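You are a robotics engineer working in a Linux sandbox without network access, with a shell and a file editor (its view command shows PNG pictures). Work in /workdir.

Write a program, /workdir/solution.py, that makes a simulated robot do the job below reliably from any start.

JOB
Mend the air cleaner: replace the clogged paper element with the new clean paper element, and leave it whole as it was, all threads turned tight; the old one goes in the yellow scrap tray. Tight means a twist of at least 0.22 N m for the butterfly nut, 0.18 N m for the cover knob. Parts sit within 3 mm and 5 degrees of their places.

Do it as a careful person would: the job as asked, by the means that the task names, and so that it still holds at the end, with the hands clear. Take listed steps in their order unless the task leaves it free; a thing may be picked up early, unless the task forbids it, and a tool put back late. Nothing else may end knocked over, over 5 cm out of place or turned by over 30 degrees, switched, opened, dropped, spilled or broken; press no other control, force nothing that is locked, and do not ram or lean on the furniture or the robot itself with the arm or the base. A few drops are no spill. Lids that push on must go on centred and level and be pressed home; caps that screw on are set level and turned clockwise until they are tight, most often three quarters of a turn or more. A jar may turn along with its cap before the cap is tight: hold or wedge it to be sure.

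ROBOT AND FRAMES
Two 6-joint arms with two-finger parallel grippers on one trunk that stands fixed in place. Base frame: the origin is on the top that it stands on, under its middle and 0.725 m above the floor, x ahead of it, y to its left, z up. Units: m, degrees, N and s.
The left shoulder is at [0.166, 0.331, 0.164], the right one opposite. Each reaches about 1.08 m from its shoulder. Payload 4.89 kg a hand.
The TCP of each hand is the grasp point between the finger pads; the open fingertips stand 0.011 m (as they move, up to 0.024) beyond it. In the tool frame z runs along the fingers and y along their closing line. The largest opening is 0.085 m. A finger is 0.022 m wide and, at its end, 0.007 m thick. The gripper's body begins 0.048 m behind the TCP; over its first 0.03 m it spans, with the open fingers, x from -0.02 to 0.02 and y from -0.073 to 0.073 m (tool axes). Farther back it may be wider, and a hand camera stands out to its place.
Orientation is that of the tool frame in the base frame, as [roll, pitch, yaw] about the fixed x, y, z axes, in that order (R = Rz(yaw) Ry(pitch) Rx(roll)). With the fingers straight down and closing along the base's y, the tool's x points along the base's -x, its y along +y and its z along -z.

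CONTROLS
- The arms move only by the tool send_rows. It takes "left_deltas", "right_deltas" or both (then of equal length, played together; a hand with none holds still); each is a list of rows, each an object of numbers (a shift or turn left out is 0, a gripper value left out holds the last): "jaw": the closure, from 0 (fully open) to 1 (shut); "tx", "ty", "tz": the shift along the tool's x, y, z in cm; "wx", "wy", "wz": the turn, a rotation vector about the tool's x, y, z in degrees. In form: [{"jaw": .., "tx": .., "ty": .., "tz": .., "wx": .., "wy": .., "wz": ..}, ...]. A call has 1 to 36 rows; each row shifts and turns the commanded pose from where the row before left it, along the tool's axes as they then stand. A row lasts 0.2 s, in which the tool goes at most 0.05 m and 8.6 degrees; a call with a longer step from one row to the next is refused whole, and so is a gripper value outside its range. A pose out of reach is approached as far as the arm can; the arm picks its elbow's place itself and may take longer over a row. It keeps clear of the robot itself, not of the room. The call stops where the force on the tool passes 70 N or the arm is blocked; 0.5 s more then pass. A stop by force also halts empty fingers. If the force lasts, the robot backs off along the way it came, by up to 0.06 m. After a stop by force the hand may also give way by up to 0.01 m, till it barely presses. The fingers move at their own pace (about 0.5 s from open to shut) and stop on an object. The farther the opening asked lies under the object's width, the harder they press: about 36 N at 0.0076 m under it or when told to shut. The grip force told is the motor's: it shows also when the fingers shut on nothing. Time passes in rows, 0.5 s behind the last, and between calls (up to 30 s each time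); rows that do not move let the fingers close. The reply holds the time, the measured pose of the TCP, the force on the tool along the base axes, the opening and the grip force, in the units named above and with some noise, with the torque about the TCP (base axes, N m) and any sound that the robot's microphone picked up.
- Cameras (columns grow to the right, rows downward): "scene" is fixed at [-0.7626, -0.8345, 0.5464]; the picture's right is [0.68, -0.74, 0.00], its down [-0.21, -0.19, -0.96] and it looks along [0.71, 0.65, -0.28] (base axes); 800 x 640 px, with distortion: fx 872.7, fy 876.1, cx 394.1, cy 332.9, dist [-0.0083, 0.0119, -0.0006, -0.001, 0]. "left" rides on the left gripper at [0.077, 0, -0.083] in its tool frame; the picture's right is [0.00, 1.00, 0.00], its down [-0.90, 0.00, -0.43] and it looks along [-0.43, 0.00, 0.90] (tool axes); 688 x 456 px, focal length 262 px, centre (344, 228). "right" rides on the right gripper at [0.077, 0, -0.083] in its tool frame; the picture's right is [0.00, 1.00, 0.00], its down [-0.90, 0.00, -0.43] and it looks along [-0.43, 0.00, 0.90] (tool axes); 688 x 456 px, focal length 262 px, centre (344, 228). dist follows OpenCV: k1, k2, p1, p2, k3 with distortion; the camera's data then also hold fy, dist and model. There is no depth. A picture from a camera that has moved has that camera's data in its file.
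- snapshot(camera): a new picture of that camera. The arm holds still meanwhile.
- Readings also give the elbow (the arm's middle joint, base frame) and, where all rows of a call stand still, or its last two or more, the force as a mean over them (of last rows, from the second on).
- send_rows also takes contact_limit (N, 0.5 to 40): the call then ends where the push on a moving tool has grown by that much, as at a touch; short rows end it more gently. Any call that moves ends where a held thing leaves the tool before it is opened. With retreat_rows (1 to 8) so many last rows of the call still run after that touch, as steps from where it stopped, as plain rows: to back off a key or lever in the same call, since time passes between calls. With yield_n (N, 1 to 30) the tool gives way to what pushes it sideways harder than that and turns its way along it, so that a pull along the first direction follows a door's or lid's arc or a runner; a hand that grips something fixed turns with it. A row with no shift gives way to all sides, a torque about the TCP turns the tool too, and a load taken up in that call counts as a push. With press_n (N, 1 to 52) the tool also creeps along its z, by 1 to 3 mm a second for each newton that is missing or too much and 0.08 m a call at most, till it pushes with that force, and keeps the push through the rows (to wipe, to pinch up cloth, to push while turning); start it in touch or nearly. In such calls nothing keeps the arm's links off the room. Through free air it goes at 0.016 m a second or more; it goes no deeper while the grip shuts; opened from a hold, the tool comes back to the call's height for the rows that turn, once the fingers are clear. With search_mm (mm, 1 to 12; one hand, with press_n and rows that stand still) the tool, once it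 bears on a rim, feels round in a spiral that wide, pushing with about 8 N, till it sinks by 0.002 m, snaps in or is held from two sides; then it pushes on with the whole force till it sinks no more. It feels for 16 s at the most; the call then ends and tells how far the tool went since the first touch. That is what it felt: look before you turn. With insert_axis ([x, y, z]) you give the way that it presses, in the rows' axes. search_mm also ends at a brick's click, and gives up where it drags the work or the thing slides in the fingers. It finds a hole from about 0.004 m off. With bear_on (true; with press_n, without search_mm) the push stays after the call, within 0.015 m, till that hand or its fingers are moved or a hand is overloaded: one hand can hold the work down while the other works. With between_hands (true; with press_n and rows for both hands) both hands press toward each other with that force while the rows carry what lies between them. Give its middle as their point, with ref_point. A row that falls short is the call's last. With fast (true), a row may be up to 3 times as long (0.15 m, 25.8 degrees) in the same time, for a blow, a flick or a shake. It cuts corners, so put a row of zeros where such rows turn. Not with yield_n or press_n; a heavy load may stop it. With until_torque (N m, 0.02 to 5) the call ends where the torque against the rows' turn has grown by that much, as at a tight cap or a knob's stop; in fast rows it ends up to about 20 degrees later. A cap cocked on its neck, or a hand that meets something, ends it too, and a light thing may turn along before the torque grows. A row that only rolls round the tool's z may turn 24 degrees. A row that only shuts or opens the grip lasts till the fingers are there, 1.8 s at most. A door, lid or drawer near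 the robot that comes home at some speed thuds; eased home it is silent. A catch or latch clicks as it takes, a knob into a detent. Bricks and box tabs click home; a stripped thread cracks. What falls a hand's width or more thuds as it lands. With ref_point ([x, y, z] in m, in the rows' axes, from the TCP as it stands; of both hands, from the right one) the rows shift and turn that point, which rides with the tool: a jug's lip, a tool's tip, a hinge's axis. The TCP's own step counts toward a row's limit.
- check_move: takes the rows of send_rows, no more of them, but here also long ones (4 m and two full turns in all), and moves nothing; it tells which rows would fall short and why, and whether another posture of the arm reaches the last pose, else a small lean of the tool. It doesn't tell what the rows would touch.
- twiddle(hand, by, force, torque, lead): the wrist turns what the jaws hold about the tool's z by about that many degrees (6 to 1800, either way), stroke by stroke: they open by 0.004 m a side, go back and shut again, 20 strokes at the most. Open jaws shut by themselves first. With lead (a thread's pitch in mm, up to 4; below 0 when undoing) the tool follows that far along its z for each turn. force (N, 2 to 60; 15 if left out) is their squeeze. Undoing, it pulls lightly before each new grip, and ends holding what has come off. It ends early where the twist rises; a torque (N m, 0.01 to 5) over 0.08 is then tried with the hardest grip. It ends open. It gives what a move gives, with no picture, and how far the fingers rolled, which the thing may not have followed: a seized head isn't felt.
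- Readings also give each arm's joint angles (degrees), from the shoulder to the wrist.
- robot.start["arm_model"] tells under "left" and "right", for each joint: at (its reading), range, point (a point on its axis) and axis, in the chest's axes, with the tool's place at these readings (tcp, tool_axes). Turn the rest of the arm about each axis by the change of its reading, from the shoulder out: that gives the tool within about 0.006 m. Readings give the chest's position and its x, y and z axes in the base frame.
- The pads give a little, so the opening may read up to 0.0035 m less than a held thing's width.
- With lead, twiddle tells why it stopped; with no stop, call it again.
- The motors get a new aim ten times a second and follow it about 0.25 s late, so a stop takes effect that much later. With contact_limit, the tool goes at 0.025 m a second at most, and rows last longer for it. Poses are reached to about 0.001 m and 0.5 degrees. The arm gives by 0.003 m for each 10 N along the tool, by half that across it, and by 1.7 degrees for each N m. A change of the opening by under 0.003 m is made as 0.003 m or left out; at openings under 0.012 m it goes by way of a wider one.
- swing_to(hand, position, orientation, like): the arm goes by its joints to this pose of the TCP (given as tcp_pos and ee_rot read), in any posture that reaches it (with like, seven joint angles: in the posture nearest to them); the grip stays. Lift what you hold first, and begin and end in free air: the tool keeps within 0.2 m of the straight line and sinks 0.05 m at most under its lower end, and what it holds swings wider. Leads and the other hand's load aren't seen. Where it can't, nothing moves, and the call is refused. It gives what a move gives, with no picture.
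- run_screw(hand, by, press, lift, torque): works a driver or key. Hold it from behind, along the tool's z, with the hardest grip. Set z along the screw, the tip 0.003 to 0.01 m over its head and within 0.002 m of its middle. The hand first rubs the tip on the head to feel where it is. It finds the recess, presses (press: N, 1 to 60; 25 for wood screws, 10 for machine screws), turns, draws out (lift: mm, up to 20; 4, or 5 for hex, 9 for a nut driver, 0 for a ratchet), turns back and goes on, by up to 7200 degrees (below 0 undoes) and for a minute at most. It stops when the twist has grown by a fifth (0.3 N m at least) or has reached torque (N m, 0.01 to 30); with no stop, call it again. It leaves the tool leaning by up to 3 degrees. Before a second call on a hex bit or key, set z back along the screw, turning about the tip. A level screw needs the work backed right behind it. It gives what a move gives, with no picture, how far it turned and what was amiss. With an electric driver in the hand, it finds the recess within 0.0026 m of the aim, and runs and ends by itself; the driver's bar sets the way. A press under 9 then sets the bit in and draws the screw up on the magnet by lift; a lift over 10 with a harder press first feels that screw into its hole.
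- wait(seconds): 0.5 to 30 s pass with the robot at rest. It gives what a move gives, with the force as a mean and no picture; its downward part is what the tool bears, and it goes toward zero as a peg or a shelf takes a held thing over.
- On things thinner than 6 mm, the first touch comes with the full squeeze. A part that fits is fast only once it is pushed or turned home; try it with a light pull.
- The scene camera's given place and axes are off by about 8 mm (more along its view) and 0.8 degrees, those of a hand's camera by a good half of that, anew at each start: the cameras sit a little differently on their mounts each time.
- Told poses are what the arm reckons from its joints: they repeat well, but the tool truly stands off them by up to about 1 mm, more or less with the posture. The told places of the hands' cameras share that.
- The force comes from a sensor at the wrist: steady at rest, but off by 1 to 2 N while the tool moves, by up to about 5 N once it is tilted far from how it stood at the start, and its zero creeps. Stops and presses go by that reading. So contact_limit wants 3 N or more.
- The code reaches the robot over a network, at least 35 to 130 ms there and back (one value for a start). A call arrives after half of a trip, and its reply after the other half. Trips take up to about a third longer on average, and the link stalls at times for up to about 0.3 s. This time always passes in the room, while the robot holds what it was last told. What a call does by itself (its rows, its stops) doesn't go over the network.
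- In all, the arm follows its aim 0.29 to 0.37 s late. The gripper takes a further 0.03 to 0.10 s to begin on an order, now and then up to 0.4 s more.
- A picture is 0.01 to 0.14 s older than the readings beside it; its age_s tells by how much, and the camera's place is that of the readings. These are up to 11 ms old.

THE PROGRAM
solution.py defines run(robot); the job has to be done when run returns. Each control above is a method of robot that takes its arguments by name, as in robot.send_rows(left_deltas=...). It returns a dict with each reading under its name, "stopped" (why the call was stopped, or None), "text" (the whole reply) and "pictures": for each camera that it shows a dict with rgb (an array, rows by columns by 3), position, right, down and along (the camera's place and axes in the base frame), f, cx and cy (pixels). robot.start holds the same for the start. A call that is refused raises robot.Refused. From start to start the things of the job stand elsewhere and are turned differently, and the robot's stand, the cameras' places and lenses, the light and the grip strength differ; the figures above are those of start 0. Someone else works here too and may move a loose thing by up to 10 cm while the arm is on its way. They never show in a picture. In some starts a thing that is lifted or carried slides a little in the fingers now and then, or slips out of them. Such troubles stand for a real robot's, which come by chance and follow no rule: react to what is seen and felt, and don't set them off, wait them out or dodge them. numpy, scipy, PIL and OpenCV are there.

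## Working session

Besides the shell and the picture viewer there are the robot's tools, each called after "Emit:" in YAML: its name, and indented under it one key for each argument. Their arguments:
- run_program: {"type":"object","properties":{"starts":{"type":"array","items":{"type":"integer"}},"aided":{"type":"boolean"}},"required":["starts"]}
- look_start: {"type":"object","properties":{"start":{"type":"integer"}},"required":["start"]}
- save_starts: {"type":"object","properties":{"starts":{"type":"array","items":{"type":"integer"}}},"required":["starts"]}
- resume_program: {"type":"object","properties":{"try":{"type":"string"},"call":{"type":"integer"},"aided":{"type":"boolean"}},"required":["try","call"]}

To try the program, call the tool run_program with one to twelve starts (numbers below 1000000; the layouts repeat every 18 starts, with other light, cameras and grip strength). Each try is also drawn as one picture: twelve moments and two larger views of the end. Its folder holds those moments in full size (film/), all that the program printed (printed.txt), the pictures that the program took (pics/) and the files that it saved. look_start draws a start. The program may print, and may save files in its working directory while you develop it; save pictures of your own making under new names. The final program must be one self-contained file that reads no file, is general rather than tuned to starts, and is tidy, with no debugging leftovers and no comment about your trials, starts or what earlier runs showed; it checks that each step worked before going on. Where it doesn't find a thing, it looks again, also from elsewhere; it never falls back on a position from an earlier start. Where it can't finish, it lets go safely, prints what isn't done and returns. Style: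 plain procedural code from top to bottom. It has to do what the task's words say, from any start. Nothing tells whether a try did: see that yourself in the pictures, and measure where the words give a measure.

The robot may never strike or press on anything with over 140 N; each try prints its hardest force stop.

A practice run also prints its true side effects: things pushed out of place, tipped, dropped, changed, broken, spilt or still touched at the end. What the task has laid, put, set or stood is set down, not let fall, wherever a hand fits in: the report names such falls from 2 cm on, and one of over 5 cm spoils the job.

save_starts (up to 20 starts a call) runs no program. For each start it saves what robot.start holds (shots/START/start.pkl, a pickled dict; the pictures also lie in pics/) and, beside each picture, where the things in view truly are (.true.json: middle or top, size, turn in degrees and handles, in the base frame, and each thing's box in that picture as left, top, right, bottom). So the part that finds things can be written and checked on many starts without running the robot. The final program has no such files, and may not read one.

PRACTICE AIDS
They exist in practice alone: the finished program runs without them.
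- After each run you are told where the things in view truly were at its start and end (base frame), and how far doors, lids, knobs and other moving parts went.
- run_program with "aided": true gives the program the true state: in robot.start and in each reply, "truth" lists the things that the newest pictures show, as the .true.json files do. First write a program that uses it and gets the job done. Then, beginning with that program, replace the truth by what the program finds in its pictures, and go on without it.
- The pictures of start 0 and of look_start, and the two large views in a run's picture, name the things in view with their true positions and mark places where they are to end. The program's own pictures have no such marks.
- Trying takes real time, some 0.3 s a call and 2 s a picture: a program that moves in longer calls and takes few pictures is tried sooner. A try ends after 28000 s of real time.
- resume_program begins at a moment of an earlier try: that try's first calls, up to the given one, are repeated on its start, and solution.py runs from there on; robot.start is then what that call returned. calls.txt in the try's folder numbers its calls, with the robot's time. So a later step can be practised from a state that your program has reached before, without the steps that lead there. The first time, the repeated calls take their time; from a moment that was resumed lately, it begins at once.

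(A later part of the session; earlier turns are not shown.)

```bash
cd /workdir/dev; ls; wc -l [a-z]_*.py; cat a_head.py b_motion.py
```

```text
a_head.py
b_motion.py
build.sh
c_vision.py
core.py
crops.py
d_survey.py
dims.py
e1.py
e2.py
e3.py
e4.py
e5.py
e6.py
e7.py
e8.py
e9.py
e_handling.py
ed.py
eps.py
ev.sh
f_job.py
geo.py
harness.py
inj.py
lib0.py
m0.npy
mkstate.py
mont.py
off.py
ov.py
p.sh
rep.py
sealz.py
seg.sh
sh2.sh
short.sh
state.py
stats.py
t1.py
t10.py
t2.py
t3.py
t4.py
t5.py
t6.py
t7.py
t8.py
t9.py
x1.py
x2.py
z_run.py
  154 a_head.py
  282 b_motion.py
  354 c_vision.py
  215 d_survey.py
  236 e_handling.py
  198 f_job.py
   54 z_run.py
 1493 total
"""Replace the paper element of the air cleaner.

The left arm does the work and the right one is turned out of its way. The left hand's camera
is first calibrated on the cover; each part is then found by fitting its edges to a picture.

A hand pose is [x, y, z, heading, lean]: heading is the direction of the camera's side of the
hand, lean tips the fingers toward that side. Parts are placed by 4 x 4 frames that have their
origin in the middle of the foot and z along the bore. Units: m, degrees, N.
"""
from contextlib import suppress
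from functools import cache
from types import SimpleNamespace

import cv2
import numpy as np
from scipy.spatial.transform import Rotation

MM = 0.001
UP = np.array([0.0, 0.0, 1.0])
WIDE_OPEN = 0.085
STUD_TOP = 0.145
STUD_STEP = 0.11  # below this the stud is thicker
HOVER = 0.06  # from this far above its grip the hand looks at a part
LIFT = 0.028  # a load is carried this far above the bench or the stud
PLAY = 0.014  # in a tight place the fingers open this much wider than a part
LEANS = (-35, 65)  # the hand can lean this far with its fingertips on the bench
ASKEW = 12  # from this tilt on, a part no longer counts as standing
TRIES = 12
BENCH = np.array([[-0.12, -0.5], [0.58, 0.4]])  # the corners of the top between and before the arms

# In mm: tubes (outer radius, inner radius, from z, to z) and rims (radius, z).
# seat: height of the foot when fitted; width: what the jaws read on it; bite: how far under that
# they are asked to close; grip: height of the TCP over the foot. The two lowest parts are taken with a leaning
# hand, as the stud would meet the palm of an upright one. tilts: how it can lie after a fall;
# pinch: where along its bore it is taken then.
ELEMENT = SimpleNamespace(
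    colour="orange", tubes=[(35, 18, 0, 4), (28, 18, 4, 48), (29, 18, 48, 52)], rims=[(29, 52), (18.1, 52), (35, 2), (18.1, 0)],
    seat=0.026, width=0.057, bite=0.005, grip=0.047, lean=35, tilts=(97, 180), pinch=0.045)
PARTS = {
    "knob": SimpleNamespace(
        colour="black", tubes=[(9, 0, 0, 6), (15.5, 0, 6, 17), (13, 0, 17, 19)], rims=[(15.5, 16.5), (15.5, 6), (8.5, 0), (3, 0)],
        seat=0.136, width=0.032, bite=WIDE_OPEN, grip=0.0275, lean=0, tilts=(43, 90, 180), pinch=0.0115),
    "cover": SimpleNamespace(
        colour="red", tubes=[(45, 0, 0, 95), (20, 0, 95, 110)], rims=[(45, 0), (45, 95), (20, 110)],
        seat=0.026, width=0.0395, bite=WIDE_OPEN, grip=0.1195, lean=0, tilts=(90,), pinch=0.11),
    "nut": SimpleNamespace(
        colour="steel", tubes=[(8.3, 4.2, 0, 9.5)], rims=[(8.3, 9.5), (4.2, 9.5), (8.3, 0), (4.2, 0)],
        seat=0.100, width=0.016, bite=WIDE_OPEN, grip=0.026, lean=0, tilts=(90, 132), pinch=0.012),
    "seal": SimpleNamespace(
        colour="blue", tubes=[(10.9, 4.3, 0, 9)], rims=[(10.9, 0), (10.9, 9), (4.3, 9), (4.3, 0)],
        seat=0.091, width=0.021, bite=0.004, grip=0.0255, lean=0, tilts=(90,), pinch=0.0045),
    "lid": SimpleNamespace(
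        colour="brass", tubes=[(33, 4.5, 0, 3), (14, 4.5, 3, 13)], rims=[(33, 3), (14, 13), (4.5, 13), (4.5, 0)],
        seat=0.078, width=0.028, bite=WIDE_OPEN, grip=0.0285, lean=0, tilts=(180,), pinch=0.0015),
    "foam": SimpleNamespace(
        colour="green", tubes=[(35.5, 29.7, 0, 46)], rims=[(35.5, 46), (29.7, 45), (35.5, 0), (29.7, 0)],
        seat=0.030, width=0.07, bite=0.005, grip=0.039, lean=35, tilts=(90,), pinch=0.023),
    "old element": ELEMENT,
    "new element": ELEMENT,
}
WING = np.array([(8.3, 9.5), (13, 17), (18, 17), (19, 9.8), (14.5, 3.6), (8.3, 1.6)])  # outline of a wing in mm: (radius, z)
WING_HALF = 1.75
WING_LAG = 24  # with the jaws on the hub, the wings bear on the fingers at this angle
PITCH = 0.0008
TIGHT = {"nut": 0.22, "knob": 0.18}

# Hue (middle and half width, degrees) and least saturation.
COLOURS = {"red": (357, 14, 0.5), "orange": (14, 13, 0.5), "brass": (44, 14, 0.35), "yellow": (45, 13, 0.6),
           "green": (108, 35, 0.35), "blue": (218, 22, 0.35)}
TRAY = np.array([0.15, 0.12, 0.03])
LEAFLET = SimpleNamespace(width=0.42, depth=0.193, height=0.265, slope=np.tan(np.radians(29.5)))


class Trouble(Exception):
    """A step did not work."""


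class Lost(Trouble):
    """A part was not found anywhere."""


# ---------------------------------------------------------------- geometry

def frame(point, axes=np.eye(3)):
    result = np.eye(4)
    result[:3, :3], result[:3, 3] = axes, point
    return result


def turned(order, *angles):
    return Rotation.from_euler(order, [angles], degrees=True).as_matrix()[0]


def hand_frame(pose):
    return frame(pose[:3], turned("ZXY", pose[3], 180, pose[4]))


def carried(place, points):
    return np.asarray(points) @ place[:3, :3].T + place[:3, 3]


def bearing(vector):
    return np.degrees(np.arctan2(vector[1], vector[0]))


def nearest(angle, to, period=360):
    """The angle's equivalent that lies closest to another."""
    return to + (angle - to + period / 2) % period - period / 2


def raised(pose, by):
    return np.asarray(pose) + [0, 0, by, 0, 0]


def height_of(name):
    return PARTS[name].tubes[-1][3] * MM


def radius_of(name):
    return (WING[:, 0].max() if name == "nut" else max(tube[0] for tube in PARTS[name].tubes)) * MM


def middle_of(name, place):
    return carried(place, [0, 0, height_of(name) / 2])


def tilt_of(place):
    return np.degrees(np.arccos(np.clip(place[2, 2], -1, 1)))


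def resting(name, axes, point):
    """The place of a part with these axes that rests on a level top, with its middle over a point of it."""
    cosine, sine = axes[2, 2], np.hypot(*axes[:2, 2])
    lowest = min(z * cosine - outer * sine for outer, _, *ends in PARTS[name].tubes for z in ends) * MM
    return frame(point - axes[:, 2] * [1, 1, 0] * height_of(name) / 2 - lowest * UP, axes)


def best_of(options):
    """Of pairs (merit, thing), the one with the highest merit."""
    return max(options, key=lambda option: option[0], default=(0.0, None))


def fingertip(opening):
    """How far the fingertips stand beyond the TCP."""
    return np.sqrt(0.058 ** 2 - (opening / 2 - 0.006) ** 2) - 0.034


def between(start, end, step, turn):
    """Poses from just after start to end, at most a step and a turn apart."""
    change = np.asarray(end) - start
    count = int(np.ceil(max(np.linalg.norm(change[:3]) / step, np.linalg.norm(change[3:]) / turn, 1)))
    return [start + change * (i + 1) / count for i in range(count)]


# ---------------------------------------------------------------- moving

def tool(s, hand="left"):
    return frame(s.reply[hand + "_tcp_pos"], turned("xyz", *s.reply[hand + "_ee_rot"]))


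def opening(s):
    return s.reply["left_opening"]


def stopped_by(s, words):
    return words in (s.reply["stopped"] or "")


def rows_through(start, poses):
    rows = []
    for pose in poses:
        end = hand_frame(pose)
        change = np.linalg.inv(start) @ end
        values = np.r_[change[:3, 3] * 100, Rotation.from_matrix(change[:3, :3]).as_rotvec(degrees=True)]
        rows.append(dict(zip(("tx", "ty", "tz", "wx", "wy", "wz"), values.tolist())))
        start = end
    return rows


def adopt_measured_pose(s):
    """Start anew from the readings, after a call that left the commanded pose unknown."""
    s.aim = tool(s)
    s.doubt = np.diag([1.5 * MM] * 3 + [np.radians(0.5)] * 3) ** 2
    heading = nearest(bearing(s.aim[:3, 1]) + 90, 180 - s.reply["left_joint angles"][0] + s.reply["left_joint angles"][6])
    s.pose = np.r_[s.aim[:3, 3], heading, bearing([-s.aim[2, 2], s.aim[2, 0]])]


def send(s, rows, end, **options):
    """Play rows that lead to the pose end; True if they ran out.

    Rows count from the commanded pose, which is not told, so a Kalman filter follows it.
    """
    s.reply = s.robot.send_rows(left_deltas=rows, **options)
    if s.reply["stopped"] or "press_n" in options or "out of reach" in s.reply["text"]:
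        adopt_measured_pose(s)
        return False
    spread = np.eye(6)
    spread[:3, 3:] = np.cross(end[:3] - s.aim[:3, 3], np.eye(3))
    s.doubt = spread @ s.doubt @ spread.T + np.diag([0.03 * MM] * 3 + [np.radians(0.005)] * 3) ** 2
    s.pose = np.array(end, float)
    for row in rows:
        shift = [row.get(key, 0) / 100 for key in ("tx", "ty", "tz")]
        twist = Rotation.from_rotvec([row.get(key, 0) for key in ("wx", "wy", "wz")], degrees=True)
        s.aim = s.aim @ frame(shift, twist.as_matrix())
    if not s.touching:
        seen = tool(s)
        miss = np.r_[seen[:3, 3] - s.aim[:3, 3], Rotation.from_matrix(seen[:3, :3] @ s.aim[:3, :3].T).as_rotvec()]
        gain = s.doubt @ np.linalg.inv(s.doubt + np.diag([0.6 * MM] * 3 + [np.radians(0.2)] * 3) ** 2)
        s.aim, s.doubt = nudged(s.aim, gain @ miss, s.aim[:3, 3]), s.doubt - gain @ s.doubt
    return True


def nudged(place, change, pivot):
    """A frame shifted by change[:3] and turned about the pivot by the rotation vector change[3:]."""
    axes = Rotation.from_rotvec(change[3:]).as_matrix()
    return frame(pivot + change[:3] - axes @ pivot, axes) @ place


def poses_along(s, waypoints, step, turn):
    poses = [s.pose]
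    for waypoint in waypoints:
        if not np.allclose(waypoint, poses[-1]):
            poses += between(poses[-1], waypoint, step, turn)
    return poses[1:] or poses


def move(s, *waypoints, step=0.03, **options):
    """Go through the waypoints in straight lines; True if nothing stopped the hand."""
    poses = poses_along(s, waypoints, step, 7)
    for first in range(0, len(poses), 35):
        batch = poses[first:first + 35]
        if not send(s, rows_through(s.aim, batch) + [{}], batch[-1], **options):
            if s.holding and stopped_by(s, "left the tool"):
                check_hold(s)
            return False
    return True


def spin(s, by, pace=22.5, **options):
    """Turn the upright hand about its own axis, anticlockwise as seen from above, by at most 36 paces."""
    by = np.clip(by, -36 * pace, 36 * pace)
    count = max(1, int(np.ceil(abs(by) / pace)))
    return send(s, [{"wz": float(-by / count)}] * count, s.pose + [0, 0, 0, by, 0], **options)


def jaws(s, width):
    s.reply = s.robot.send_rows(left_deltas=[{"jaw": float(np.clip(1 - width / WIDE_OPEN, 0, 1))}, {}])
    if s.reply["stopped"]:
        upward_force(s)
        adopt_measured_pose(s)


def upward_force(s):
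    s.reply = s.robot.wait(seconds=0.5)
    return s.reply["left_ft_force"][2]


# ---------------------------------------------------------------- keeping clear

def box(middle, half, axes=np.eye(3), rounding=0.0):
    return np.r_[middle, half, rounding, axes.ravel()]


def rod(start, end, radius):
    along = np.subtract(end, start)
    axes = turned("ZY", bearing(along), bearing([along[2], np.hypot(*along[:2])]))
    return box(np.add(start, end) / 2, [0, 0, np.linalg.norm(along) / 2], axes, radius)


def gaps(points, boxes):
    """Distance of each point from each box."""
    boxes = np.asarray(boxes)
    local = ((points - boxes[:, None, :3]) @ boxes[:, 7:].reshape(-1, 3, 3)).transpose(1, 0, 2)
    beyond = np.abs(local) - boxes[:, 3:6]
    return np.linalg.norm(np.maximum(beyond, 0), axis=2) + np.minimum(beyond.max(axis=2), 0) - boxes[:, 6]


def drum(place, radius, height):
    """Boxes that together fill a cylinder."""
    middle = carried(place, [0, 0, height / 2])
    return [box(middle, [0.95 * radius, 0.5 * radius, height / 2], place[:3, :3] @ turned("Z", angle))
            for angle in (0, 60, 120)]


def obstacles(s, *but):
    boxes = [one for name, group in s.fixtures.items() if name not in but for one in group]
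    for name, place in s.places.items():
        if name not in but and name != s.holding:
            for outer, _, low, high in PARTS[name].tubes:
                boxes += drum(place @ frame(low * MM * UP), outer * MM, (high - low) * MM)
            if name == "nut":
                boxes.append(box(carried(place, [0, 0, 10 * MM]), [radius_of(name), WING_HALF * MM, 7 * MM], place[:3, :3]))
    return np.array(boxes)


def arm_direction(s, wrist):
    """The bearing of the plane in which the left arm bends."""
    offset = wrist[:2] - s.shoulder[:2]
    return bearing(offset) + bearing([np.sqrt(max(offset @ offset - 0.134 ** 2, 0)), 0.134])


def easy_heading(s, point):
    """The heading at which the last joint is in the middle of its range."""
    return 180 + arm_direction(s, point)


def hand_balls(s, width):
    """Balls (x, y, z, radius) in the tool's frame that cover the hand with its camera and its load."""
    tip = fingertip(width)
    balls = [(0, 0, -0.075, 0.026), (0, 0, -0.11, 0.042), (0, 0, -0.17, 0.045), (0, 0, -0.245, 0.06),
             (0.085, 0, -0.1, 0.03), (-0.042, 0, -0.104, 0.028)]
    for side in (-1, 1):
        balls += [(0, side * (width / 2 + 0.003), tip - 0.008, 0.012), (0, side * (width / 2 + 0.008), tip - 0.035, 0.017),
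                  (0, side * 0.052, -0.055, 0.024), (0, side * 0.045, -0.085, 0.026)]
    if s.holding:
        balls += [(*point, 0) for point in carried(s.held, outline(s.holding)[0][::7])]
    return np.array(balls)


def arm_balls(s, pose):
    """Balls that cover the arm at a pose, from the wrist to the middle of the upper arm; None if it is out of reach."""
    hand = hand_frame(pose)
    wrist = carried(hand, [0, 0, -0.242])
    direction = arm_direction(s, wrist)
    ahead, inward = turned("Z", direction)[:, :2].T
    link = np.cross(inward, hand[:3, 2])
    joint = wrist + 0.1 * link / np.linalg.norm(link) + 0.134 * inward
    span = np.linalg.norm(joint - s.shoulder)
    if (wrist - s.shoulder) @ ahead < 0.18 or not 0.16 < span < 0.805 or abs(pose[3] - 180 - direction) > 150 or joint[2] < 0.08:
        return None
    rise = np.arctan2(joint[2] - s.shoulder[2], (joint - s.shoulder) @ ahead)
    rise += np.arccos((0.425 ** 2 + span ** 2 - 0.392 ** 2) / (2 * 0.425 * span))
    elbow = s.shoulder + 0.425 * (np.cos(rise) * ahead + np.sin(rise) * UP)
    links = [(joint - 0.144 * inward, joint + 0.005 * inward, 4, 0.06), (joint, elbow, 10, 0.054),
             (elbow - 0.145 * inward, elbow, 3, 0.068),
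             ((s.shoulder + elbow) / 2 - 0.138 * inward, elbow - 0.138 * inward, 5, 0.055)]
    return np.vstack([np.c_[np.linspace(start, end, count), np.full(count, radius)] for start, end, count, radius in links])


def clearance(s, poses, width, boxes):
    """The least gap that the hand and arm keep at these poses; negative if one is out of reach or in the bench."""
    hand, balls = hand_balls(s, width), []
    for pose in poses:
        balls += [np.c_[carried(hand_frame(pose), hand[:, :3]), hand[:, 3]], arm_balls(s, pose)]
        if balls[-1] is None:
            return -1.0
    balls = np.vstack(balls)
    return (gaps(balls[:, :3], boxes).min(axis=1) - balls[:, 3]).min() if balls[:, 2].min() > -0.006 else -1.0


def in_reach(s, way):
    rows = rows_through(s.aim, poses_along(s, way, 0.12, 25)[:36])
    return "every row is in reach" in s.robot.check_move(left_deltas=rows)["text"]


def ways_to(s, goal):
    """Many ways to a pose, of level and plumb legs. Short ones come first, and those that keep a load low and off other parts."""
    chance, ends, ways = np.random.default_rng(0), np.array([s.pose[2], goal[2]]), []
    for wildness in np.linspace(0, 1, 500):
        heights = ends + chance.exponential(0.06, 2) * (chance.random(2) < wildness)
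        if chance.random() < (0.2 if s.holding else 1 - wildness / 2):
            heights[:] = heights.max()
        shares = np.clip(chance.uniform(-0.2, 1.2, 3), 0, 1)[[0, 0, 0, 1, 2]] if wildness else 0.5
        middle = s.pose + shares * (goal - s.pose) + np.r_[chance.normal(0, 0.08, 2) * (chance.random() < wildness), 0, 0, 0]
        way = np.array([s.pose, s.pose, middle, middle, goal, goal])
        way[1:5, 2] = np.repeat(heights, 2)
        ways.append(way)
    corners = np.array(ways)[..., :3]
    points = np.linspace(corners[:, :-1], corners[:, 1:], 8)
    drop = (points[..., 2] - ends.min()) * bool(s.holding)
    for name, place in s.places.items():
        if name != s.holding and not on_stud(s, place):
            drop[np.linalg.norm(points[..., :2] - place[:2, 3], axis=-1) < radius_of(name) + 0.03] *= 2
    costs = (np.linalg.norm(np.diff(corners, axis=1), axis=2) * (0.04 + drop.mean(axis=0))).sum(axis=1)
    return [ways[i] for i in np.argsort(costs.round(4), kind="stable")]


def way_to(s, goal):
    """The first way to a pose that is in reach and keeps clear of everything known, or else a narrow one, if there is one."""
    boxes, narrow, refusals = obstacles(s), [], 0
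    enough = min(0.02, clearance(s, [s.pose, goal], opening(s), boxes) - 2 * MM)
    for way in ways_to(s, np.array(goal, float)):
        lack = 0
        for leg in (2, 1, 3, 0, 4):
            if lack < 0.012:
                room = clearance(s, between(way[leg], way[leg + 1], 0.012, 8), opening(s), boxes)
                lack = max(lack, (min(enough, 0.005) if leg in (0, 4) else max(enough, 0.012)) - room)
        if lack == 0:
            if in_reach(s, way):
                return list(way)
            refusals += 1
            if refusals == 5:
                break
        elif lack < 0.012:
            narrow.append((-lack, list(way)))
    way = best_of(narrow)[1]
    return way if way and in_reach(s, way) else None


def follow(s, way):
    if not move(s, *way):
        raise Trouble(f"the hand was stopped on its way: {s.reply['stopped']}")


def travel(s, *goals):
    """Go to the first of these poses that there is a way to."""
    way = next(filter(None, (way_to(s, goal) for goal in goals[:10])), None)
    if way is None:
        raise Trouble("there is no clear way for the hand")
    follow(s, way)


def move_right_hand(s, poses):
    rows = rows_through(tool(s, "right"), poses) + [{}] * 2
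    for first in range(0, len(rows), 36):
        s.reply = s.robot.send_rows(right_deltas=rows[first:first + 36])
        if s.reply["stopped"]:
            raise Trouble("the right arm could not be turned out of the way")


def stow_right_arm(s):
    """Fold the right arm up over its base, turn it away from the work and note the room it takes."""
    base = np.add(s.robot.start["arm_model"]["right"]["point"][0], s.reply["chest position"])
    hand = tool(s, "right")
    heading = bearing(hand[:3, 0])
    drawn_in = turned("Z", bearing(hand[:3, 3] - base)) @ [0.2, 0, 0.7 - base[2]]
    move_right_hand(s, between(np.r_[hand[:3, 3], heading, 0], np.r_[base + drawn_in, heading, 0], 0.03, 7))
    swings = np.linspace(0, -165 - s.reply["right_joint angles"][0], 34)
    move_right_hand(s, [np.r_[base + turned("Z", swing) @ drawn_in, heading + swing, 0] for swing in swings])
    side = turned("Z", s.reply["right_joint angles"][0])[:, 1]
    elbow = np.array(s.reply["right_elbow"])
    s.fixtures["right arm"] = [rod(*ends, 0.095) for ends in (
        (base * [1, 1, 0], base), (base, base + 0.14 * side), (base + 0.14 * side, elbow + 0.13 * side),
        (elbow + 0.13 * side, elbow), (elbow, base + 0.8 * UP))]
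```

```bash
cd /workdir/dev; cat c_vision.py d_survey.py
```

```text
# ---------------------------------------------------------------- seeing

def look(s):
    """A picture of the left hand's camera, with all that is needed to measure in it."""
    picture = s.robot.snapshot(camera="left")["pictures"]["left"]
    focal = np.array([picture["f"], picture.get("fy", picture["f"])])
    centre = np.array([picture["cx"], picture["cy"]])
    rgb = np.asarray(picture["rgb"], np.float32) / 255
    if picture.get("dist") is not None:
        lens = np.array([[focal[0], 0, centre[0]], [0, focal[1], centre[1]], [0, 0, 1]])
        rgb = cv2.undistort(rgb, lens, np.asarray(picture["dist"], float))
    if s.white is None:
        lit = rgb[(rgb.min(axis=2) > 0.2) & (rgb.max(axis=2) < 0.9)]
        s.white = np.median(lit / lit.mean(axis=1, keepdims=True), axis=0)
    rgb = cv2.GaussianBlur(rgb / s.white, (0, 0), 0.7)
    shades = np.sqrt(rgb + 0.02) @ np.float32([[0.33, 1, 0], [0.33, -1, 1], [0.33, 0, -1]])
    told = frame(picture["position"], np.column_stack([picture["right"], picture["down"], picture["along"]]))
    return SimpleNamespace(rgb=rgb, shades=shades, hsv=cv2.cvtColor(rgb, cv2.COLOR_RGB2HSV), focal=focal, centre=centre,
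                           told=told, camera=told @ s.mount, hand=tool(s), opening=opening(s))


def project(view, points):
    local = carried(np.linalg.inv(view.camera), points)
    return local[..., :2] / np.maximum(local[..., 2:], MM) * view.focal + view.centre


def rays(view, pixels):
    flat = (np.reshape(pixels, (-1, 2)) - view.centre) / view.focal
    return np.c_[flat, np.ones(len(flat))] @ view.camera[:3, :3].T


def on_level(view, pixels, z):
    """The points at height z that show at these pixels."""
    along, eye = rays(view, pixels), view.camera[:3, 3]
    return eye + along * (z - eye[2]) / np.minimum(along[:, 2:], -0.05)


def sample(image, pixels):
    return cv2.remap(image, pixels.astype(np.float32), None, cv2.INTER_LINEAR, borderMode=cv2.BORDER_REPLICATE)


def colour_mask(view, colour):
    """The pixels of a colour; for black and steel, those that stand out from the grey around them."""
    hue, saturation, value = view.hsv.transpose(2, 0, 1)
    if colour not in COLOURS:
        around = cv2.medianBlur(np.uint8(np.clip(value, 0, 1) * 255), 101 if colour == "black" else 21) / 255
        ratio = (value + 0.01) / (around + 0.01)
        mask = ((ratio < 0.6 if colour == "black" else np.abs(ratio - 1) > 0.18) & (saturation < 0.4)).astype(np.uint8)
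        return cv2.morphologyEx(mask, cv2.MORPH_CLOSE, np.ones((5, 5)))
    middle, half, least = COLOURS[colour]
    return ((np.abs(nearest(hue, middle) - middle) < half) & (saturation > least) & (value > 0.08)).astype(np.uint8)


@cache
def outline(name):
    """Points on a part's edges and the edges' directions there, in its own frame."""
    points, directions = [], []
    for radius, z in PARTS[name].rims:
        angle = np.linspace(0, 2 * np.pi, int(20 + 1.5 * radius), endpoint=False)
        points.append(np.c_[radius * np.cos(angle), radius * np.sin(angle), np.full_like(angle, z)])
        directions.append(np.c_[-np.sin(angle), np.cos(angle), np.zeros_like(angle)])
    if name == "nut":
        for end in (-1, 1):
            corners = np.array([[(end * radius, face, z) for radius, z in WING] for face in (-WING_HALF, WING_HALF)])
            lines = [side[i:i + 2] for side in corners for i in range(len(WING) - 1)] + [corners[:, 1], corners[:, 2]]
            for start, stop in lines:
                count = int(np.linalg.norm(stop - start) / 1.5)
                points.append(start + np.outer((np.arange(count) + 0.5) / count, stop - start))
                directions.append(np.tile((stop - start) / np.linalg.norm(stop - start), (count, 1)))
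    return np.vstack(points) * MM, np.vstack(directions)


def in_sight(view, points):
    """Which points lie within the picture and are not hidden by the hand."""
    pixels = project(view, points)
    framed = ((pixels > 3) & (pixels < np.array(view.rgb.shape[1::-1]) - 4)).all(axis=1)
    to_hand = np.linalg.inv(view.hand)
    eye, ends = carried(to_hand, view.camera[:3, 3]), carried(to_hand, points)
    tip, half = fingertip(view.opening), view.opening / 2
    for x in (-0.012, 0, 0.012, 0.02):
        share = (eye[0] - x) / np.maximum(eye[0] - ends[:, 0], 1e-6)
        _, y, z = (eye + (ends - eye) * share[:, None]).T
        finger = (x < 0.02) & (z < tip + MM) & (np.abs(y) > half - MM) & (np.abs(y) < half + 0.01 + 0.3 * (tip - z))
        links = (z < tip - 0.04) & (np.abs(y) > half - 0.008) & (np.abs(y) < 0.075)
        framed &= ~((share < 1) & (finger | links | ((z < -0.046) & (np.abs(y) < 0.075))))
    return framed


def behind(eye, points, name, place):
    """Which points a part hides from an eye."""
    to_part = np.linalg.inv(place)
    starts = carried(to_part, points) / MM
    toward = carried(to_part, eye) / MM - starts
    steps = starts[:, None] + toward[:, None] * np.geomspace(0.003, 0.9, 70)[:, None]
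    radius, z = np.hypot(steps[..., 0], steps[..., 1]), steps[..., 2]
    hidden = np.zeros(len(points), bool)
    for outer, inner, low, high in PARTS[name].tubes:
        hidden |= ((radius < outer - 0.3) & (radius > inner + 0.3) & (z > low) & (z < high - 0.2)).any(axis=1)
    if name == "nut":
        inside = (np.abs(steps[..., 1]) < WING_HALF) & (radius > WING[0, 0])
        for corner, side in zip(WING, np.diff(WING, axis=0)):
            inside &= side[0] * (z - corner[1]) < side[1] * (np.abs(steps[..., 0]) - corner[0])
        hidden |= inside.any(axis=1)
    return hidden


def project_edges(view, points, directions):
    """The pixels of points on edges, and the edges' normals in the picture."""
    pixels = project(view, points)
    along = project(view, points + 0.1 * MM * directions) - pixels
    return pixels, along[..., ::-1] * [1, -1] / (np.linalg.norm(along, axis=-1, keepdims=True) + 1e-12)


def visible_edges(view, name, place):
    """A part's edge points that show in a view, with their pixels and normals."""
    points, directions = outline(name)
    points, directions = carried(place, points), directions @ place[:3, :3].T
    shown = in_sight(view, points) & ~behind(view.camera[:3, 3], points, name, place)
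    return points[shown], *project_edges(view, points[shown], directions[shown])


def edge_support(view, pixels, normals):
    """From 0 to 1, how plainly an edge with the given normal runs through each pixel."""
    def contrast(direction):
        return np.linalg.norm(sample(view.shades, pixels + direction) - sample(view.shades, pixels - direction), axis=-1)
    across, along = contrast(normals), contrast(normals[..., ::-1] * [1, -1])
    return across ** 2 / (across ** 2 + (3 * along) ** 2 + 0.025 ** 2)


def supports(views, name, place):
    """The edge support of each point of a part's outline that shows in the pictures."""
    support = []
    for view in views:
        _, pixels, normals = visible_edges(view, name, place)
        if len(pixels):
            support.extend(edge_support(view, pixels[None], normals[None])[0])
    return np.array(support)


def match(views, name, place):
    """From 0 to 1, how well the pictures bear out a part at this place."""
    support = supports(views, name, place)
    return float(support.sum() / max(len(support), 25))


def convincing(name):
    """The match from which a part counts as seen; the shiny nut shows fewer edges."""
    return 0.4 if name == "nut" else 0.55


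def edge_misses(view, name, place, reach):
    """For edge points with an edge within reach pixels: the point, pixels per metre of its shift, and the miss."""
    points, pixels, normals = visible_edges(view, name, place)
    if not len(points):
        return points, points, np.zeros(0)
    offsets = np.arange(-reach - 0.75, reach + 0.76, 0.125)
    profile = sample(view.shades, pixels[:, None] + offsets[:, None] * normals[:, None])
    contrast, offsets = np.linalg.norm(profile[:, 12:] - profile[:, :-12], axis=2), offsets[7:-7]
    peak = (contrast[:, 1:-1] >= contrast[:, :-2]) & (contrast[:, 1:-1] > contrast[:, 2:]) & (contrast[:, 1:-1] > 0.015)
    misses = offsets[(contrast[:, 1:-1] * peak * np.exp(-(offsets / reach) ** 2)).argmax(axis=1)]
    slopes = np.column_stack([((project(view, points + 0.1 * MM * axis) - pixels) * normals).sum(axis=1) / (0.1 * MM)
                              for axis in np.eye(3)])
    weight = peak.any(axis=1) / np.sqrt(1 + (misses / (0.3 * reach)) ** 2)
    return points, slopes * weight[:, None], misses * weight


def fit(views, name, place, shift, tilt=(0, 0, 0), axes=np.eye(3), reaches=(4, 3, 2, 1.5, 1.5)):
    """Draw a part's place onto its edges. shift and tilt tell how free it is along and about the axes."""
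    freedom = np.kron(np.eye(2), axes) * np.r_[shift, np.radians(tilt)]
    pivot, start, change = carried(place, [0, 0, 0.8 * height_of(name)]), place, np.zeros(6)
    for reach in reaches:
        points, slopes, misses = (np.concatenate(each) for each in zip(*[edge_misses(v, name, place, reach) for v in views]))
        effect = np.c_[slopes, np.cross(points - pivot, slopes)] @ freedom
        change += np.linalg.solve(effect.T @ effect + np.eye(6), effect.T @ misses - change)
        place = nudged(start, freedom @ change, pivot)
    return place


def slide_to_edges(view, name, place, span):
    """Shift a part on its level, by up to span pixels, to where its edges show best."""
    _, pixels, normals = visible_edges(view, name, place)
    if not len(pixels):
        return place
    shifts = np.mgrid[-span:span + 1, -span:span + 1].reshape(2, -1).T
    best = shifts[edge_support(view, pixels + shifts[:, None], normals[None]).sum(axis=1).argmax()]
    point = carried(place, [0, 0, 0.8 * height_of(name)])
    return frame(on_level(view, project(view, point) + best, point[2])[0] - point) @ place


def locate(view, name, guess, span=10):
    """The place of a part that rests near a guess, and how well it matches."""
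    place = fit([view], name, slide_to_edges(view, name, guess, span), (0.01, 0.01, 0), (0, 0, 10))
    return match([view], name, place), place


def ways_round(name, foot):
    """The places of an upright part that look different."""
    return [frame(foot, turned("Z", angle)) for angle in (range(0, 180, 10) if name == "nut" else [0])]


def ways_to_lie(name, point):
    """The places in which a part can rest with its middle over a point of a level top."""
    turns = [place[:3, :3] for place in ways_round(name, point)]
    for tilt in PARTS[name].tilts:
        rolls = (-20, 20) if (name, tilt) == ("nut", 90) else [0]
        turns += [turned("ZXZ", angle, tilt, roll) for angle in ([0] if tilt == 180 else range(0, 360, 15)) for roll in rolls]
    return [resting(name, axes, point) for axes in turns]


def blobs(mask, least):
    """The pixels of each patch of a mask that has at least so many, the largest first."""
    count, labels, stats, _ = cv2.connectedComponentsWithStats(mask)
    order = sorted(range(1, count), key=lambda i: -stats[i, cv2.CC_STAT_AREA])
    return [np.argwhere(labels == i)[:, ::-1] for i in order if stats[i, cv2.CC_STAT_AREA] >= least]


def bench_mask(s, view):
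    """The pixels that are not hidden by the leaflet, whose drawings look like the parts."""
    mask = np.ones(view.rgb.shape[:2], np.uint8)
    for board in s.fixtures.get("leaflet", [])[:1]:
        axes, eye = board[7:].reshape(3, 3), view.camera[:3, 3]
        along = rays(view, np.argwhere(mask)[:, ::-1]) @ axes
        origin = (eye - board[:3]) @ axes
        length = -origin[0] / np.where(np.abs(along[:, 0]) < 1e-9, 1e-9, along[:, 0])
        hit = (np.abs(origin + along * length[:, None])[:, 1:] < board[4:6] - 0.01).all(axis=1) & (length > 0)
        mask[hit.reshape(mask.shape)] = 0
    return mask


def in_tray(s, point, margin=0.0):
    return s.tray is not None and (np.abs(carried(np.linalg.inv(s.tray), point)[:2]) < TRAY[:2] / 2 - margin).all()


def ground(s, name, point):
    """The height of whatever else is known to stand at a point of the bench."""
    heights = [s.tray[2, 3] if in_tray(s, point) else 0.0]
    for other, place in s.places.items():
        radius = np.linalg.norm(point[:2] - place[:2, 3]) / MM
        heights += [place[2, 3] + high * MM for outer, inner, _, high in PARTS[other].tubes if other != name and inner <= radius < outer]
    if s.stud is not None and np.linalg.norm(point[:2] - s.stud[:2]) < radius_of("cover"):
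        heights.append(ELEMENT.seat)
    return max(heights)


def spot(s, view, name, ways=ways_to_lie):
    """Search a whole picture for a part that lies about; gives matches and their places."""
    found, radius, height = [], radius_of(name), height_of(name)
    twins = [middle_of(other, place) for other, place in s.places.items() if other != name and PARTS[other] is PARTS[name]]
    for pixels in blobs(colour_mask(view, PARTS[name].colour) & bench_mask(s, view), 40):
        for level in np.arange(STUD_TOP, -MM, -0.005):
            point = on_level(view, pixels.mean(axis=0), level + 0.6 * height)[0]
            if ground(s, name, point) >= level:
                break
        middle, sides, _ = rectangle(on_level(view, pixels, level + 0.6 * height))
        if 0.8 * radius < sides[0] < 3 * radius + 1.5 * height and (BENCH[0] < middle).all() and (middle < BENCH[1]).all():
            places = [slide_to_edges(view, name, guess, 12) for guess in ways(name, np.r_[middle, ground(s, name, point)])]
            places.sort(key=lambda place: -match([view], name, place))
            found += [locate(view, name, place, 1) for place in places[:3]]
    return [(score, place) for score, place in found if all(np.linalg.norm(middle_of(name, place) - twin) > 0.045 for twin in twins)]


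def scan(s, views, name, point):
    """Try a small part in every way it can lie, all over the bench round a point; gives places, the likeliest first."""
    grid, masks = point * [1, 1, 0] + np.mgrid[-220:220, -220:220, :1][..., 0].transpose(1, 2, 0) * MM, []
    for view in views:
        mask = bench_mask(s, view)
        if PARTS[name].colour in COLOURS:
            mask &= cv2.dilate(colour_mask(view, PARTS[name].colour), np.ones((7, 7)))
        masks.append(sample(mask, project(view, grid)) * in_sight(view, grid.reshape(-1, 3)).reshape(grid.shape[:2]))

    @cache
    def layer(height, angle):
        edges = grid + height * UP, turned("Z", angle)[:, 0]
        support = sum(cv2.dilate(edge_support(view, *project_edges(view, *edges)), None) * mask for view, mask in zip(views, masks))
        return np.float32((support - 0.5 * cv2.blur(support, (11, 11))) / np.maximum(sum(masks), 2))

    places, maps = ways_to_lie(name, np.zeros(3)), []
    for place in places:
        points, directions = carried(place, outline(name)[0]), outline(name)[1] @ place[:3, :3].T
        top = ~behind(0.3 * UP, points, name, place) & (np.abs(directions[:, 2]) < 0.8)
        cells = np.c_[points / [MM, MM, 3 * MM] + [25, 25, 0], bearing(directions.T) / 22.5][top].round().astype(int)
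< truncated lines 282-297 >
...nts):
    """Middle, long and short side, and axes of the least rectangle round level points."""
    middle, sides, angle = cv2.minAreaRect((points[:, :2] / MM).astype(np.float32))
    return np.array(middle) * MM, np.sort(sides)[::-1] * MM, turned("Z", angle + (0 if sides[0] > sides[1] else 90))


def spot_tray(s, view):
    """Note the scrap tray's place if the picture shows it whole."""
    mask = cv2.morphologyEx(colour_mask(view, "yellow") & bench_mask(s, view), cv2.MORPH_CLOSE, np.ones((3, 3)))
    for pixels in blobs(mask, 500):
        middle, sides, axes = rectangle(on_level(view, pixels, TRAY[2]))
        if np.abs(sides - TRAY[:2]).max() < 0.015:
            s.tray = frame([*middle, 0.004], axes)
            s.fixtures["tray"] = [box([*middle, TRAY[2] / 2] + side * axes @ (axis * TRAY / 2), (1 - axis) * TRAY / 2, axes, MM)
                                  for axis in np.eye(3)[:2] for side in (-1, 1)]
            return True
    return False


def textured_points(first, second):
    """Points in space that can be followed from one view to another near it."""
    images = [np.uint8(np.clip(view.rgb.mean(axis=2), 0, 1) * 255) for view in (first, second)]
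    before = cv2.goodFeaturesToTrack(images[0], 1500, 0.01, 4)[:, 0]
    guess = project(second, on_level(first, before, 0.12)).astype(np.float32)
    after, followed, _ = cv2.calcOpticalFlowPyrLK(*images, before, guess, winSize=(15, 15), maxLevel=2,
                                                  flags=cv2.OPTFLOW_USE_INITIAL_FLOW)
    one, two = rays(first, before), rays(second, after)
    normal, baseline = np.cross(one, two), second.camera[:3, 3] - first.camera[:3, 3]
    square = (normal ** 2).sum(axis=1) + 1e-12
    points = first.camera[:3, 3] + one * ((np.cross(baseline, two) * normal).sum(axis=1) / square)[:, None]
    return points[(followed[:, 0] > 0) & (np.abs(normal @ baseline) < 2.5 * MM * np.sqrt(square))]


def spot_leaflet(s, points):
    """Note where the leaflet stands if enough of the points lie on a board that leans like it."""
    points = points[(points[:, 2] > 0.01) & (points[:, 2] < LEAFLET.height) & (np.hypot(*points[:, :2].T) < 0.9)]
    best = (np.zeros(0), 0, 0)
    for angle in np.arange(-90, 90, 0.5):
        depth = points @ turned("Z", angle)[:, 0] - LEAFLET.slope * points[:, 2]
        counts, edges = np.histogram(depth, np.arange(-0.9, 0.9, 0.004))
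        front = edges[np.convolve(counts, [1, 1, 1], "same").argmax()] + 0.002
        best = max(best, (points[np.abs(depth - front) < 0.006], angle, front), key=lambda option: len(option[0]))
    inliers, angle, front = best
    if len(inliers) < 60:
        return False
    axes = turned("Z", angle)
    across = np.sort(inliers @ axes[:, 1])
    start = max(across, key=lambda edge: np.sum((across >= edge) & (across < edge + LEAFLET.width - 0.02)))
    end = across[across < start + LEAFLET.width - 0.02].max()
    middle, half = (start + end) / 2, max(LEAFLET.width - 0.01 - (end - start) / 2, LEAFLET.width / 2)
    top = LEAFLET.height * np.array([LEAFLET.slope, 0, 1])
    s.fixtures["leaflet"] = [
        box(axes @ ([front, middle, 0] + top / 2), [0.005, half, np.linalg.norm(top) / 2], axes @ turned("Y", bearing(top[::-2]))),
        box(axes @ [front + LEAFLET.depth / 2, middle, 0], [LEAFLET.depth / 2, half, 0.005], axes),
        box(axes @ [front + 0.85 * LEAFLET.depth, middle, 0.1], [0.15 * LEAFLET.depth, half, 0.1], axes)]
    return True


# ---------------------------------------------------------------- getting to know the bench

def look_at(s, point, distance, heading, lean):
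    """A picture with the point in it, from a clear pose near the asked distance and heading. A load is not tipped."""
    boxes, easy, poses = obstacles(s), easy_heading(s, point), []
    sight = np.array([0, 0, 1] if s.holding else [-0.4, 0, 0.92])
    for farther in (0, 0.04, 0.08, 0.13, 0.2):
        for other_heading, other_lean in dict.fromkeys([(heading, lean), (heading, 0), (heading / 2, lean), (0, lean), (0, 35), (0, 0)]):
            pose = np.r_[0, 0, 0, easy + other_heading, s.pose[4] if s.holding else other_lean]
            pose[:3] = point - carried(hand_frame(pose), [0.077, 0, -0.083] + (distance + farther) * sight)
            if clearance(s, [pose], opening(s), boxes) > 0.015:
                poses.append(pose)
    travel(s, *poses)
    return look(s)


def look_round(s, point, distance, headings, lean):
    """Pictures of a point from those of the headings that the hand can get to."""
    for heading in headings:
        with suppress(Trouble):
            yield look_at(s, point, distance, heading, lean)


def survey(s):
    """From above the bench, find the leaflet, the cleaner, the new element and the tray."""
    views, points = [], np.zeros((0, 3))
    stations = [(0.30, 0.26, 0.42, 180, 15), (0.24, 0.05, 0.38, 180, 15), (0.22, -0.14, 0.34, 150, 28),
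                (0.34, -0.05, 0.42, 110, 25), (0.20, 0.10, 0.42, 120, 25), (0.32, -0.22, 0.36, 180, 10)]
    for number, station in enumerate(stations):
        for pose in (np.array(station), np.add(station, [0, -0.04, 0, 0, 0])):
            if not move(s, raised(s.pose, max(0.36 - s.pose[2], 0)), pose):
                raise Trouble("the hand was stopped on its way over the bench")
            views.append(look(s))
        points = np.vstack([points, textured_points(*views[-2:])])
        if number < 2:
            continue
        spot_leaflet(s, points)
        found = {"cover": spot_cleaner(s, views), "new element": spot_in_views(s, views, "new element")}
        if any(spot_tray(s, view) for view in views[::-1]) and all(place is not None for place in found.values()):
            s.places.update(found)
            return views
    raise Trouble("the cleaner, the new element and the scrap tray were not all found")


def second_opinions(views, name, guesses):
    """The best guesses, in the order of how well they match in their second best view, with that match."""
    places = [place for _, place in sorted(guesses, key=lambda guess: -guess[0])[:30]]
    scores = [sorted([0] + [locate(view, name, place, 5)[0] for view in views])[-2] for place in places]
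    return sorted(zip(scores, places), key=lambda option: -option[0])


def agreed(views, name, guesses):
    """The guess that two views bear out, if there is one."""
    score, place = best_of(second_opinions(views, name, guesses))
    return place if score > 0.45 else None


def spot_in_views(s, views, name):
    return agreed(views, name, [found for view in views for found in spot(s, view, name, ways_round)])


def spot_cleaner(s, views):
    seat, guesses = PARTS["cover"].seat, []
    for view in views:
        for pixels in blobs(colour_mask(view, "red") & bench_mask(s, view), 500)[:3]:
            middle = on_level(view, pixels.mean(axis=0), seat + 0.06)[0]
            guesses.append(locate(view, "cover", frame([*middle[:2], seat]), 14))
    return agreed(views, "cover", guesses)


def calibrate(s, far_views):
    """Look at the cover from several sides; solve for how the camera sits and where the stud stands."""
    top = s.places["cover"][:3, 3] + 0.1 * UP
    views = [look_at(s, top, *how) for how in ((0.2, 100, 0), (0.19, 0, 35), (0.18, 0, 0), (0.2, -100, 0))]
    names, change = ("cover", "new element"), np.zeros(10)
    sightings = []
    for view in views + far_views:
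        for index, name in enumerate(names):
            score, place = locate(view, name, s.places[name], 16)
            if score > 0.4:
                place = fit([view], name, place, (0.005,) * 3, (0.5, 0.5, 0))
                points, slopes, misses = edge_misses(view, name, place, 1.5)
                sightings.append((view, index, points, slopes, misses + (slopes * (points - carried(s.places[name] @ np.linalg.inv(place), points))).sum(axis=1)))
    if sum(index == 0 and any(view is near for near in views) for view, index, *_ in sightings) < 3:
        raise Trouble("the cover does not show well enough to measure from")
    start = dict(s.places)
    freedom = np.r_[[5 * MM] * 3, [np.radians(0.5)] * 3, [0.02] * 4]
    for reach in (3, 2, 1.5, 1.5, 1.5):
        effects = []
        for view, index, points, slopes, _ in sightings:
            effect = np.zeros((len(points), 10))
            effect[:, :3] = -slopes @ view.camera[:3, :3]
            effect[:, 3:6] = -np.cross(points - view.camera[:3, 3], slopes) @ view.camera[:3, :3]
            effect[:, 6 + 2 * index:8 + 2 * index] = slopes[:, :2]
            effects.append(effect * freedom)
        effect, misses = np.vstack(effects), np.concatenate([sighting[4] for sighting in sightings])
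        change += freedom * np.linalg.solve(effect.T @ effect + np.eye(10), effect.T @ misses - change / freedom)
        s.mount = nudged(np.eye(4), change[:6], np.zeros(3))
        for view in views + far_views:
            view.camera = view.told @ s.mount
        for index, name in enumerate(names):
            s.places[name] = frame([*change[6 + 2 * index:8 + 2 * index], 0]) @ start[name]
        sightings = [(view, index, *edge_misses(view, names[index], s.places[names[index]], reach)) for view, index, *_ in sightings]
    s.stud = s.places["cover"][:3, 3] * [1, 1, 0]
    for name, part in PARTS.items():
        s.places.setdefault(name, frame(s.stud + part.seat * UP))
    plate = np.vstack([on_level(view, np.argwhere(cv2.erode(colour_mask(view, "blue"), np.ones((3, 3))) & bench_mask(s, view))[:, ::-1], 0.004)
                       for view in views])
    middle, sides, axes = rectangle(np.vstack([plate[np.linalg.norm(plate - s.stud, axis=1) < 0.15], s.stud]))
    s.fixtures["base plate"] = [box([*middle, 0], [*sides / 2, 0.006], axes), box([*middle, 0], [sides[0] / 2, 0.03, 0.05], axes)]
    s.fixtures["stud"] = drum(frame(s.stud), 0.05, 0.032) + [rod(s.stud, s.stud + (STUD_TOP - 0.004) * UP, 0.004)]
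    any(spot_tray(s, view) for view in far_views[::-1])


def find(s, view, name):
    """Note the exact place of a part on the bench, which must be near its noted place."""
    score, place = locate(view, name, s.places[name], 14)
    if score < convincing(name) * (1 if tilt_of(place) < ASKEW else 0.75):
        raise Trouble(f"the {name} is not where it should be")
    s.places[name] = place


def note_moves(s, view, but):
    """Note the new places of other tall parts that a picture shows to have been moved; gives their names."""
    moved = []
    for name, before in s.places.items():
        if name != but and height_of(name) > 0.04 and not on_stud(s, before):
            score, place = best_of(spot(s, view, name, ways_round))
            shift = np.linalg.norm(place[:3, 3] - before[:3, 3]) if score > 0.65 else 0
            if 0.012 < shift < 0.13 and locate(view, name, before, 3)[0] < 0.5:
                s.places[name] = place
                moved.append(name)
    return moved


def rise(s, height):
    if s.pose[2] < height and not move(s, raised(s.pose, height - s.pose[2]), step=0.015) and s.reply["stopped"]:
        raise Trouble(f"the hand could not be raised: {s.reply['stopped']}")


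def back_off(s):
    """Go straight up, as far as there is room."""
    clear = [z for z in (0.18, 0.22, 0.26) if clearance(s, [raised(s.pose, z - s.pose[2])], opening(s), obstacles(s)) > 0.015]
    rise(s, max(clear, default=0.15))


def settle(views, name, guess):
    """How a part lies that several views show near a guess; gives how much better it matches there than beside, and the place."""
    level = guess[2, 3] - resting(name, guess[:3, :3], np.zeros(3))[2, 3]
    places = []
    for place in ways_to_lie(name, np.r_[middle_of(name, guess)[:2], level]):
        place[:3, 3] = np.median([slide_to_edges(view, name, place, 12)[:3, 3] for view in views], axis=0)
        places.append(place)
    places.sort(key=lambda place: -sum(locate(view, name, place, 3)[0] for view in views))
    places = [fit(views, name, place, (5 * MM, 5 * MM, 2 * MM), (3, 3, 10), reaches=(6, 4, 3, 2, 2, 1.5, 1.5)) for place in places[:10]]
    place = max(places, key=lambda place: (supports(views, name, place) - 0.65 * convincing(name)).sum())
    beside = [frame(turned("Z", angle)[:, 0] * by * MM) @ place for angle, by in zip(range(0, 360, 30), [4, 8] * 6)]
    return match(views, name, place) - np.mean([match(views, name, other) for other in beside]), place


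def leads(s, name, point, views, earlier):
    """Places where new pictures of a point may show a part, the likeliest first."""
    guesses = [guess for view in views for guess in spot(s, view, name)]
    if views and radius_of(name) < 0.02:
        boxes = obstacles(s, name, "unknown", "leaflet")

        def has_room(place):
            return gaps(middle_of(name, place)[None], boxes).min() > 2 * MM

        guesses = [guess for guess in guesses if has_room(guess[1])]
        guesses += [(1, place) for place in scan(s, views, name, point) if has_room(place)][:2]
    guesses += [(1, spot_on_stud(s, view, name)[1]) for view in views]
    return [place for score, place in second_opinions(earlier + views, name, guesses) if score > 0.6 * convincing(name)]


def search(s, name):
    """Look from several sides for a part that is not where it was, on the stud and all over the bench."""
    last, views, tried, finds = s.places[name][:3, 3] * [1, 1, 0], [], [], []
    back_off(s)
    for point in (last, s.stud, s.tray[:3, 3], np.r_[BENCH.mean(axis=0) + [0.17, -0.05], 0]):
        s.places[name] = frame(last)
        around = list(look_round(s, point + height_of(name) * UP, 0.27, (0, 70, -70), 10))
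        for view in around:
            note_moves(s, view, name)
        for guess in leads(s, name, point, around, views):
            middle = middle_of(name, guess)
            if all(np.linalg.norm(middle - other) > 0.7 * radius_of(name) for other in tried):
                tried.append(middle)
                s.places[name] = guess
                near = list(look_round(s, middle, 0.17 + radius_of(name), (-90, 0, 90), 0))
                finds.append(settle(near if len(near) > 1 else near + around, name, guess))
                score, s.places[name] = best_of(finds)
                if score > 0.3:
                    return score
        views += around
    score, s.places[name] = best_of([(0.24, frame(last))] + finds)
    if score <= 0.24:
        raise Lost(f"the {name} is nowhere to be seen")
    return score


def tray_in_place(s, view):
    """Whether what shows of the tray lies where the tray was noted."""
    for pixels in blobs(colour_mask(view, "yellow") & bench_mask(s, view), 1000)[:1]:
        points = carried(np.linalg.inv(s.tray), on_level(view, pixels, 0.8 * TRAY[2]))
        return np.mean((np.abs(points[:, :2]) < TRAY[:2] / 2 + 0.008).all(axis=1)) > 0.95
    return False


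def search_tray(s):
    back_off(s)
    if not any(spot_tray(s, view) for view in look_round(s, s.tray[:3, 3], 0.33, (0, 70, -70, 120), 10)):
        raise Trouble("the scrap tray is nowhere to be seen")
```

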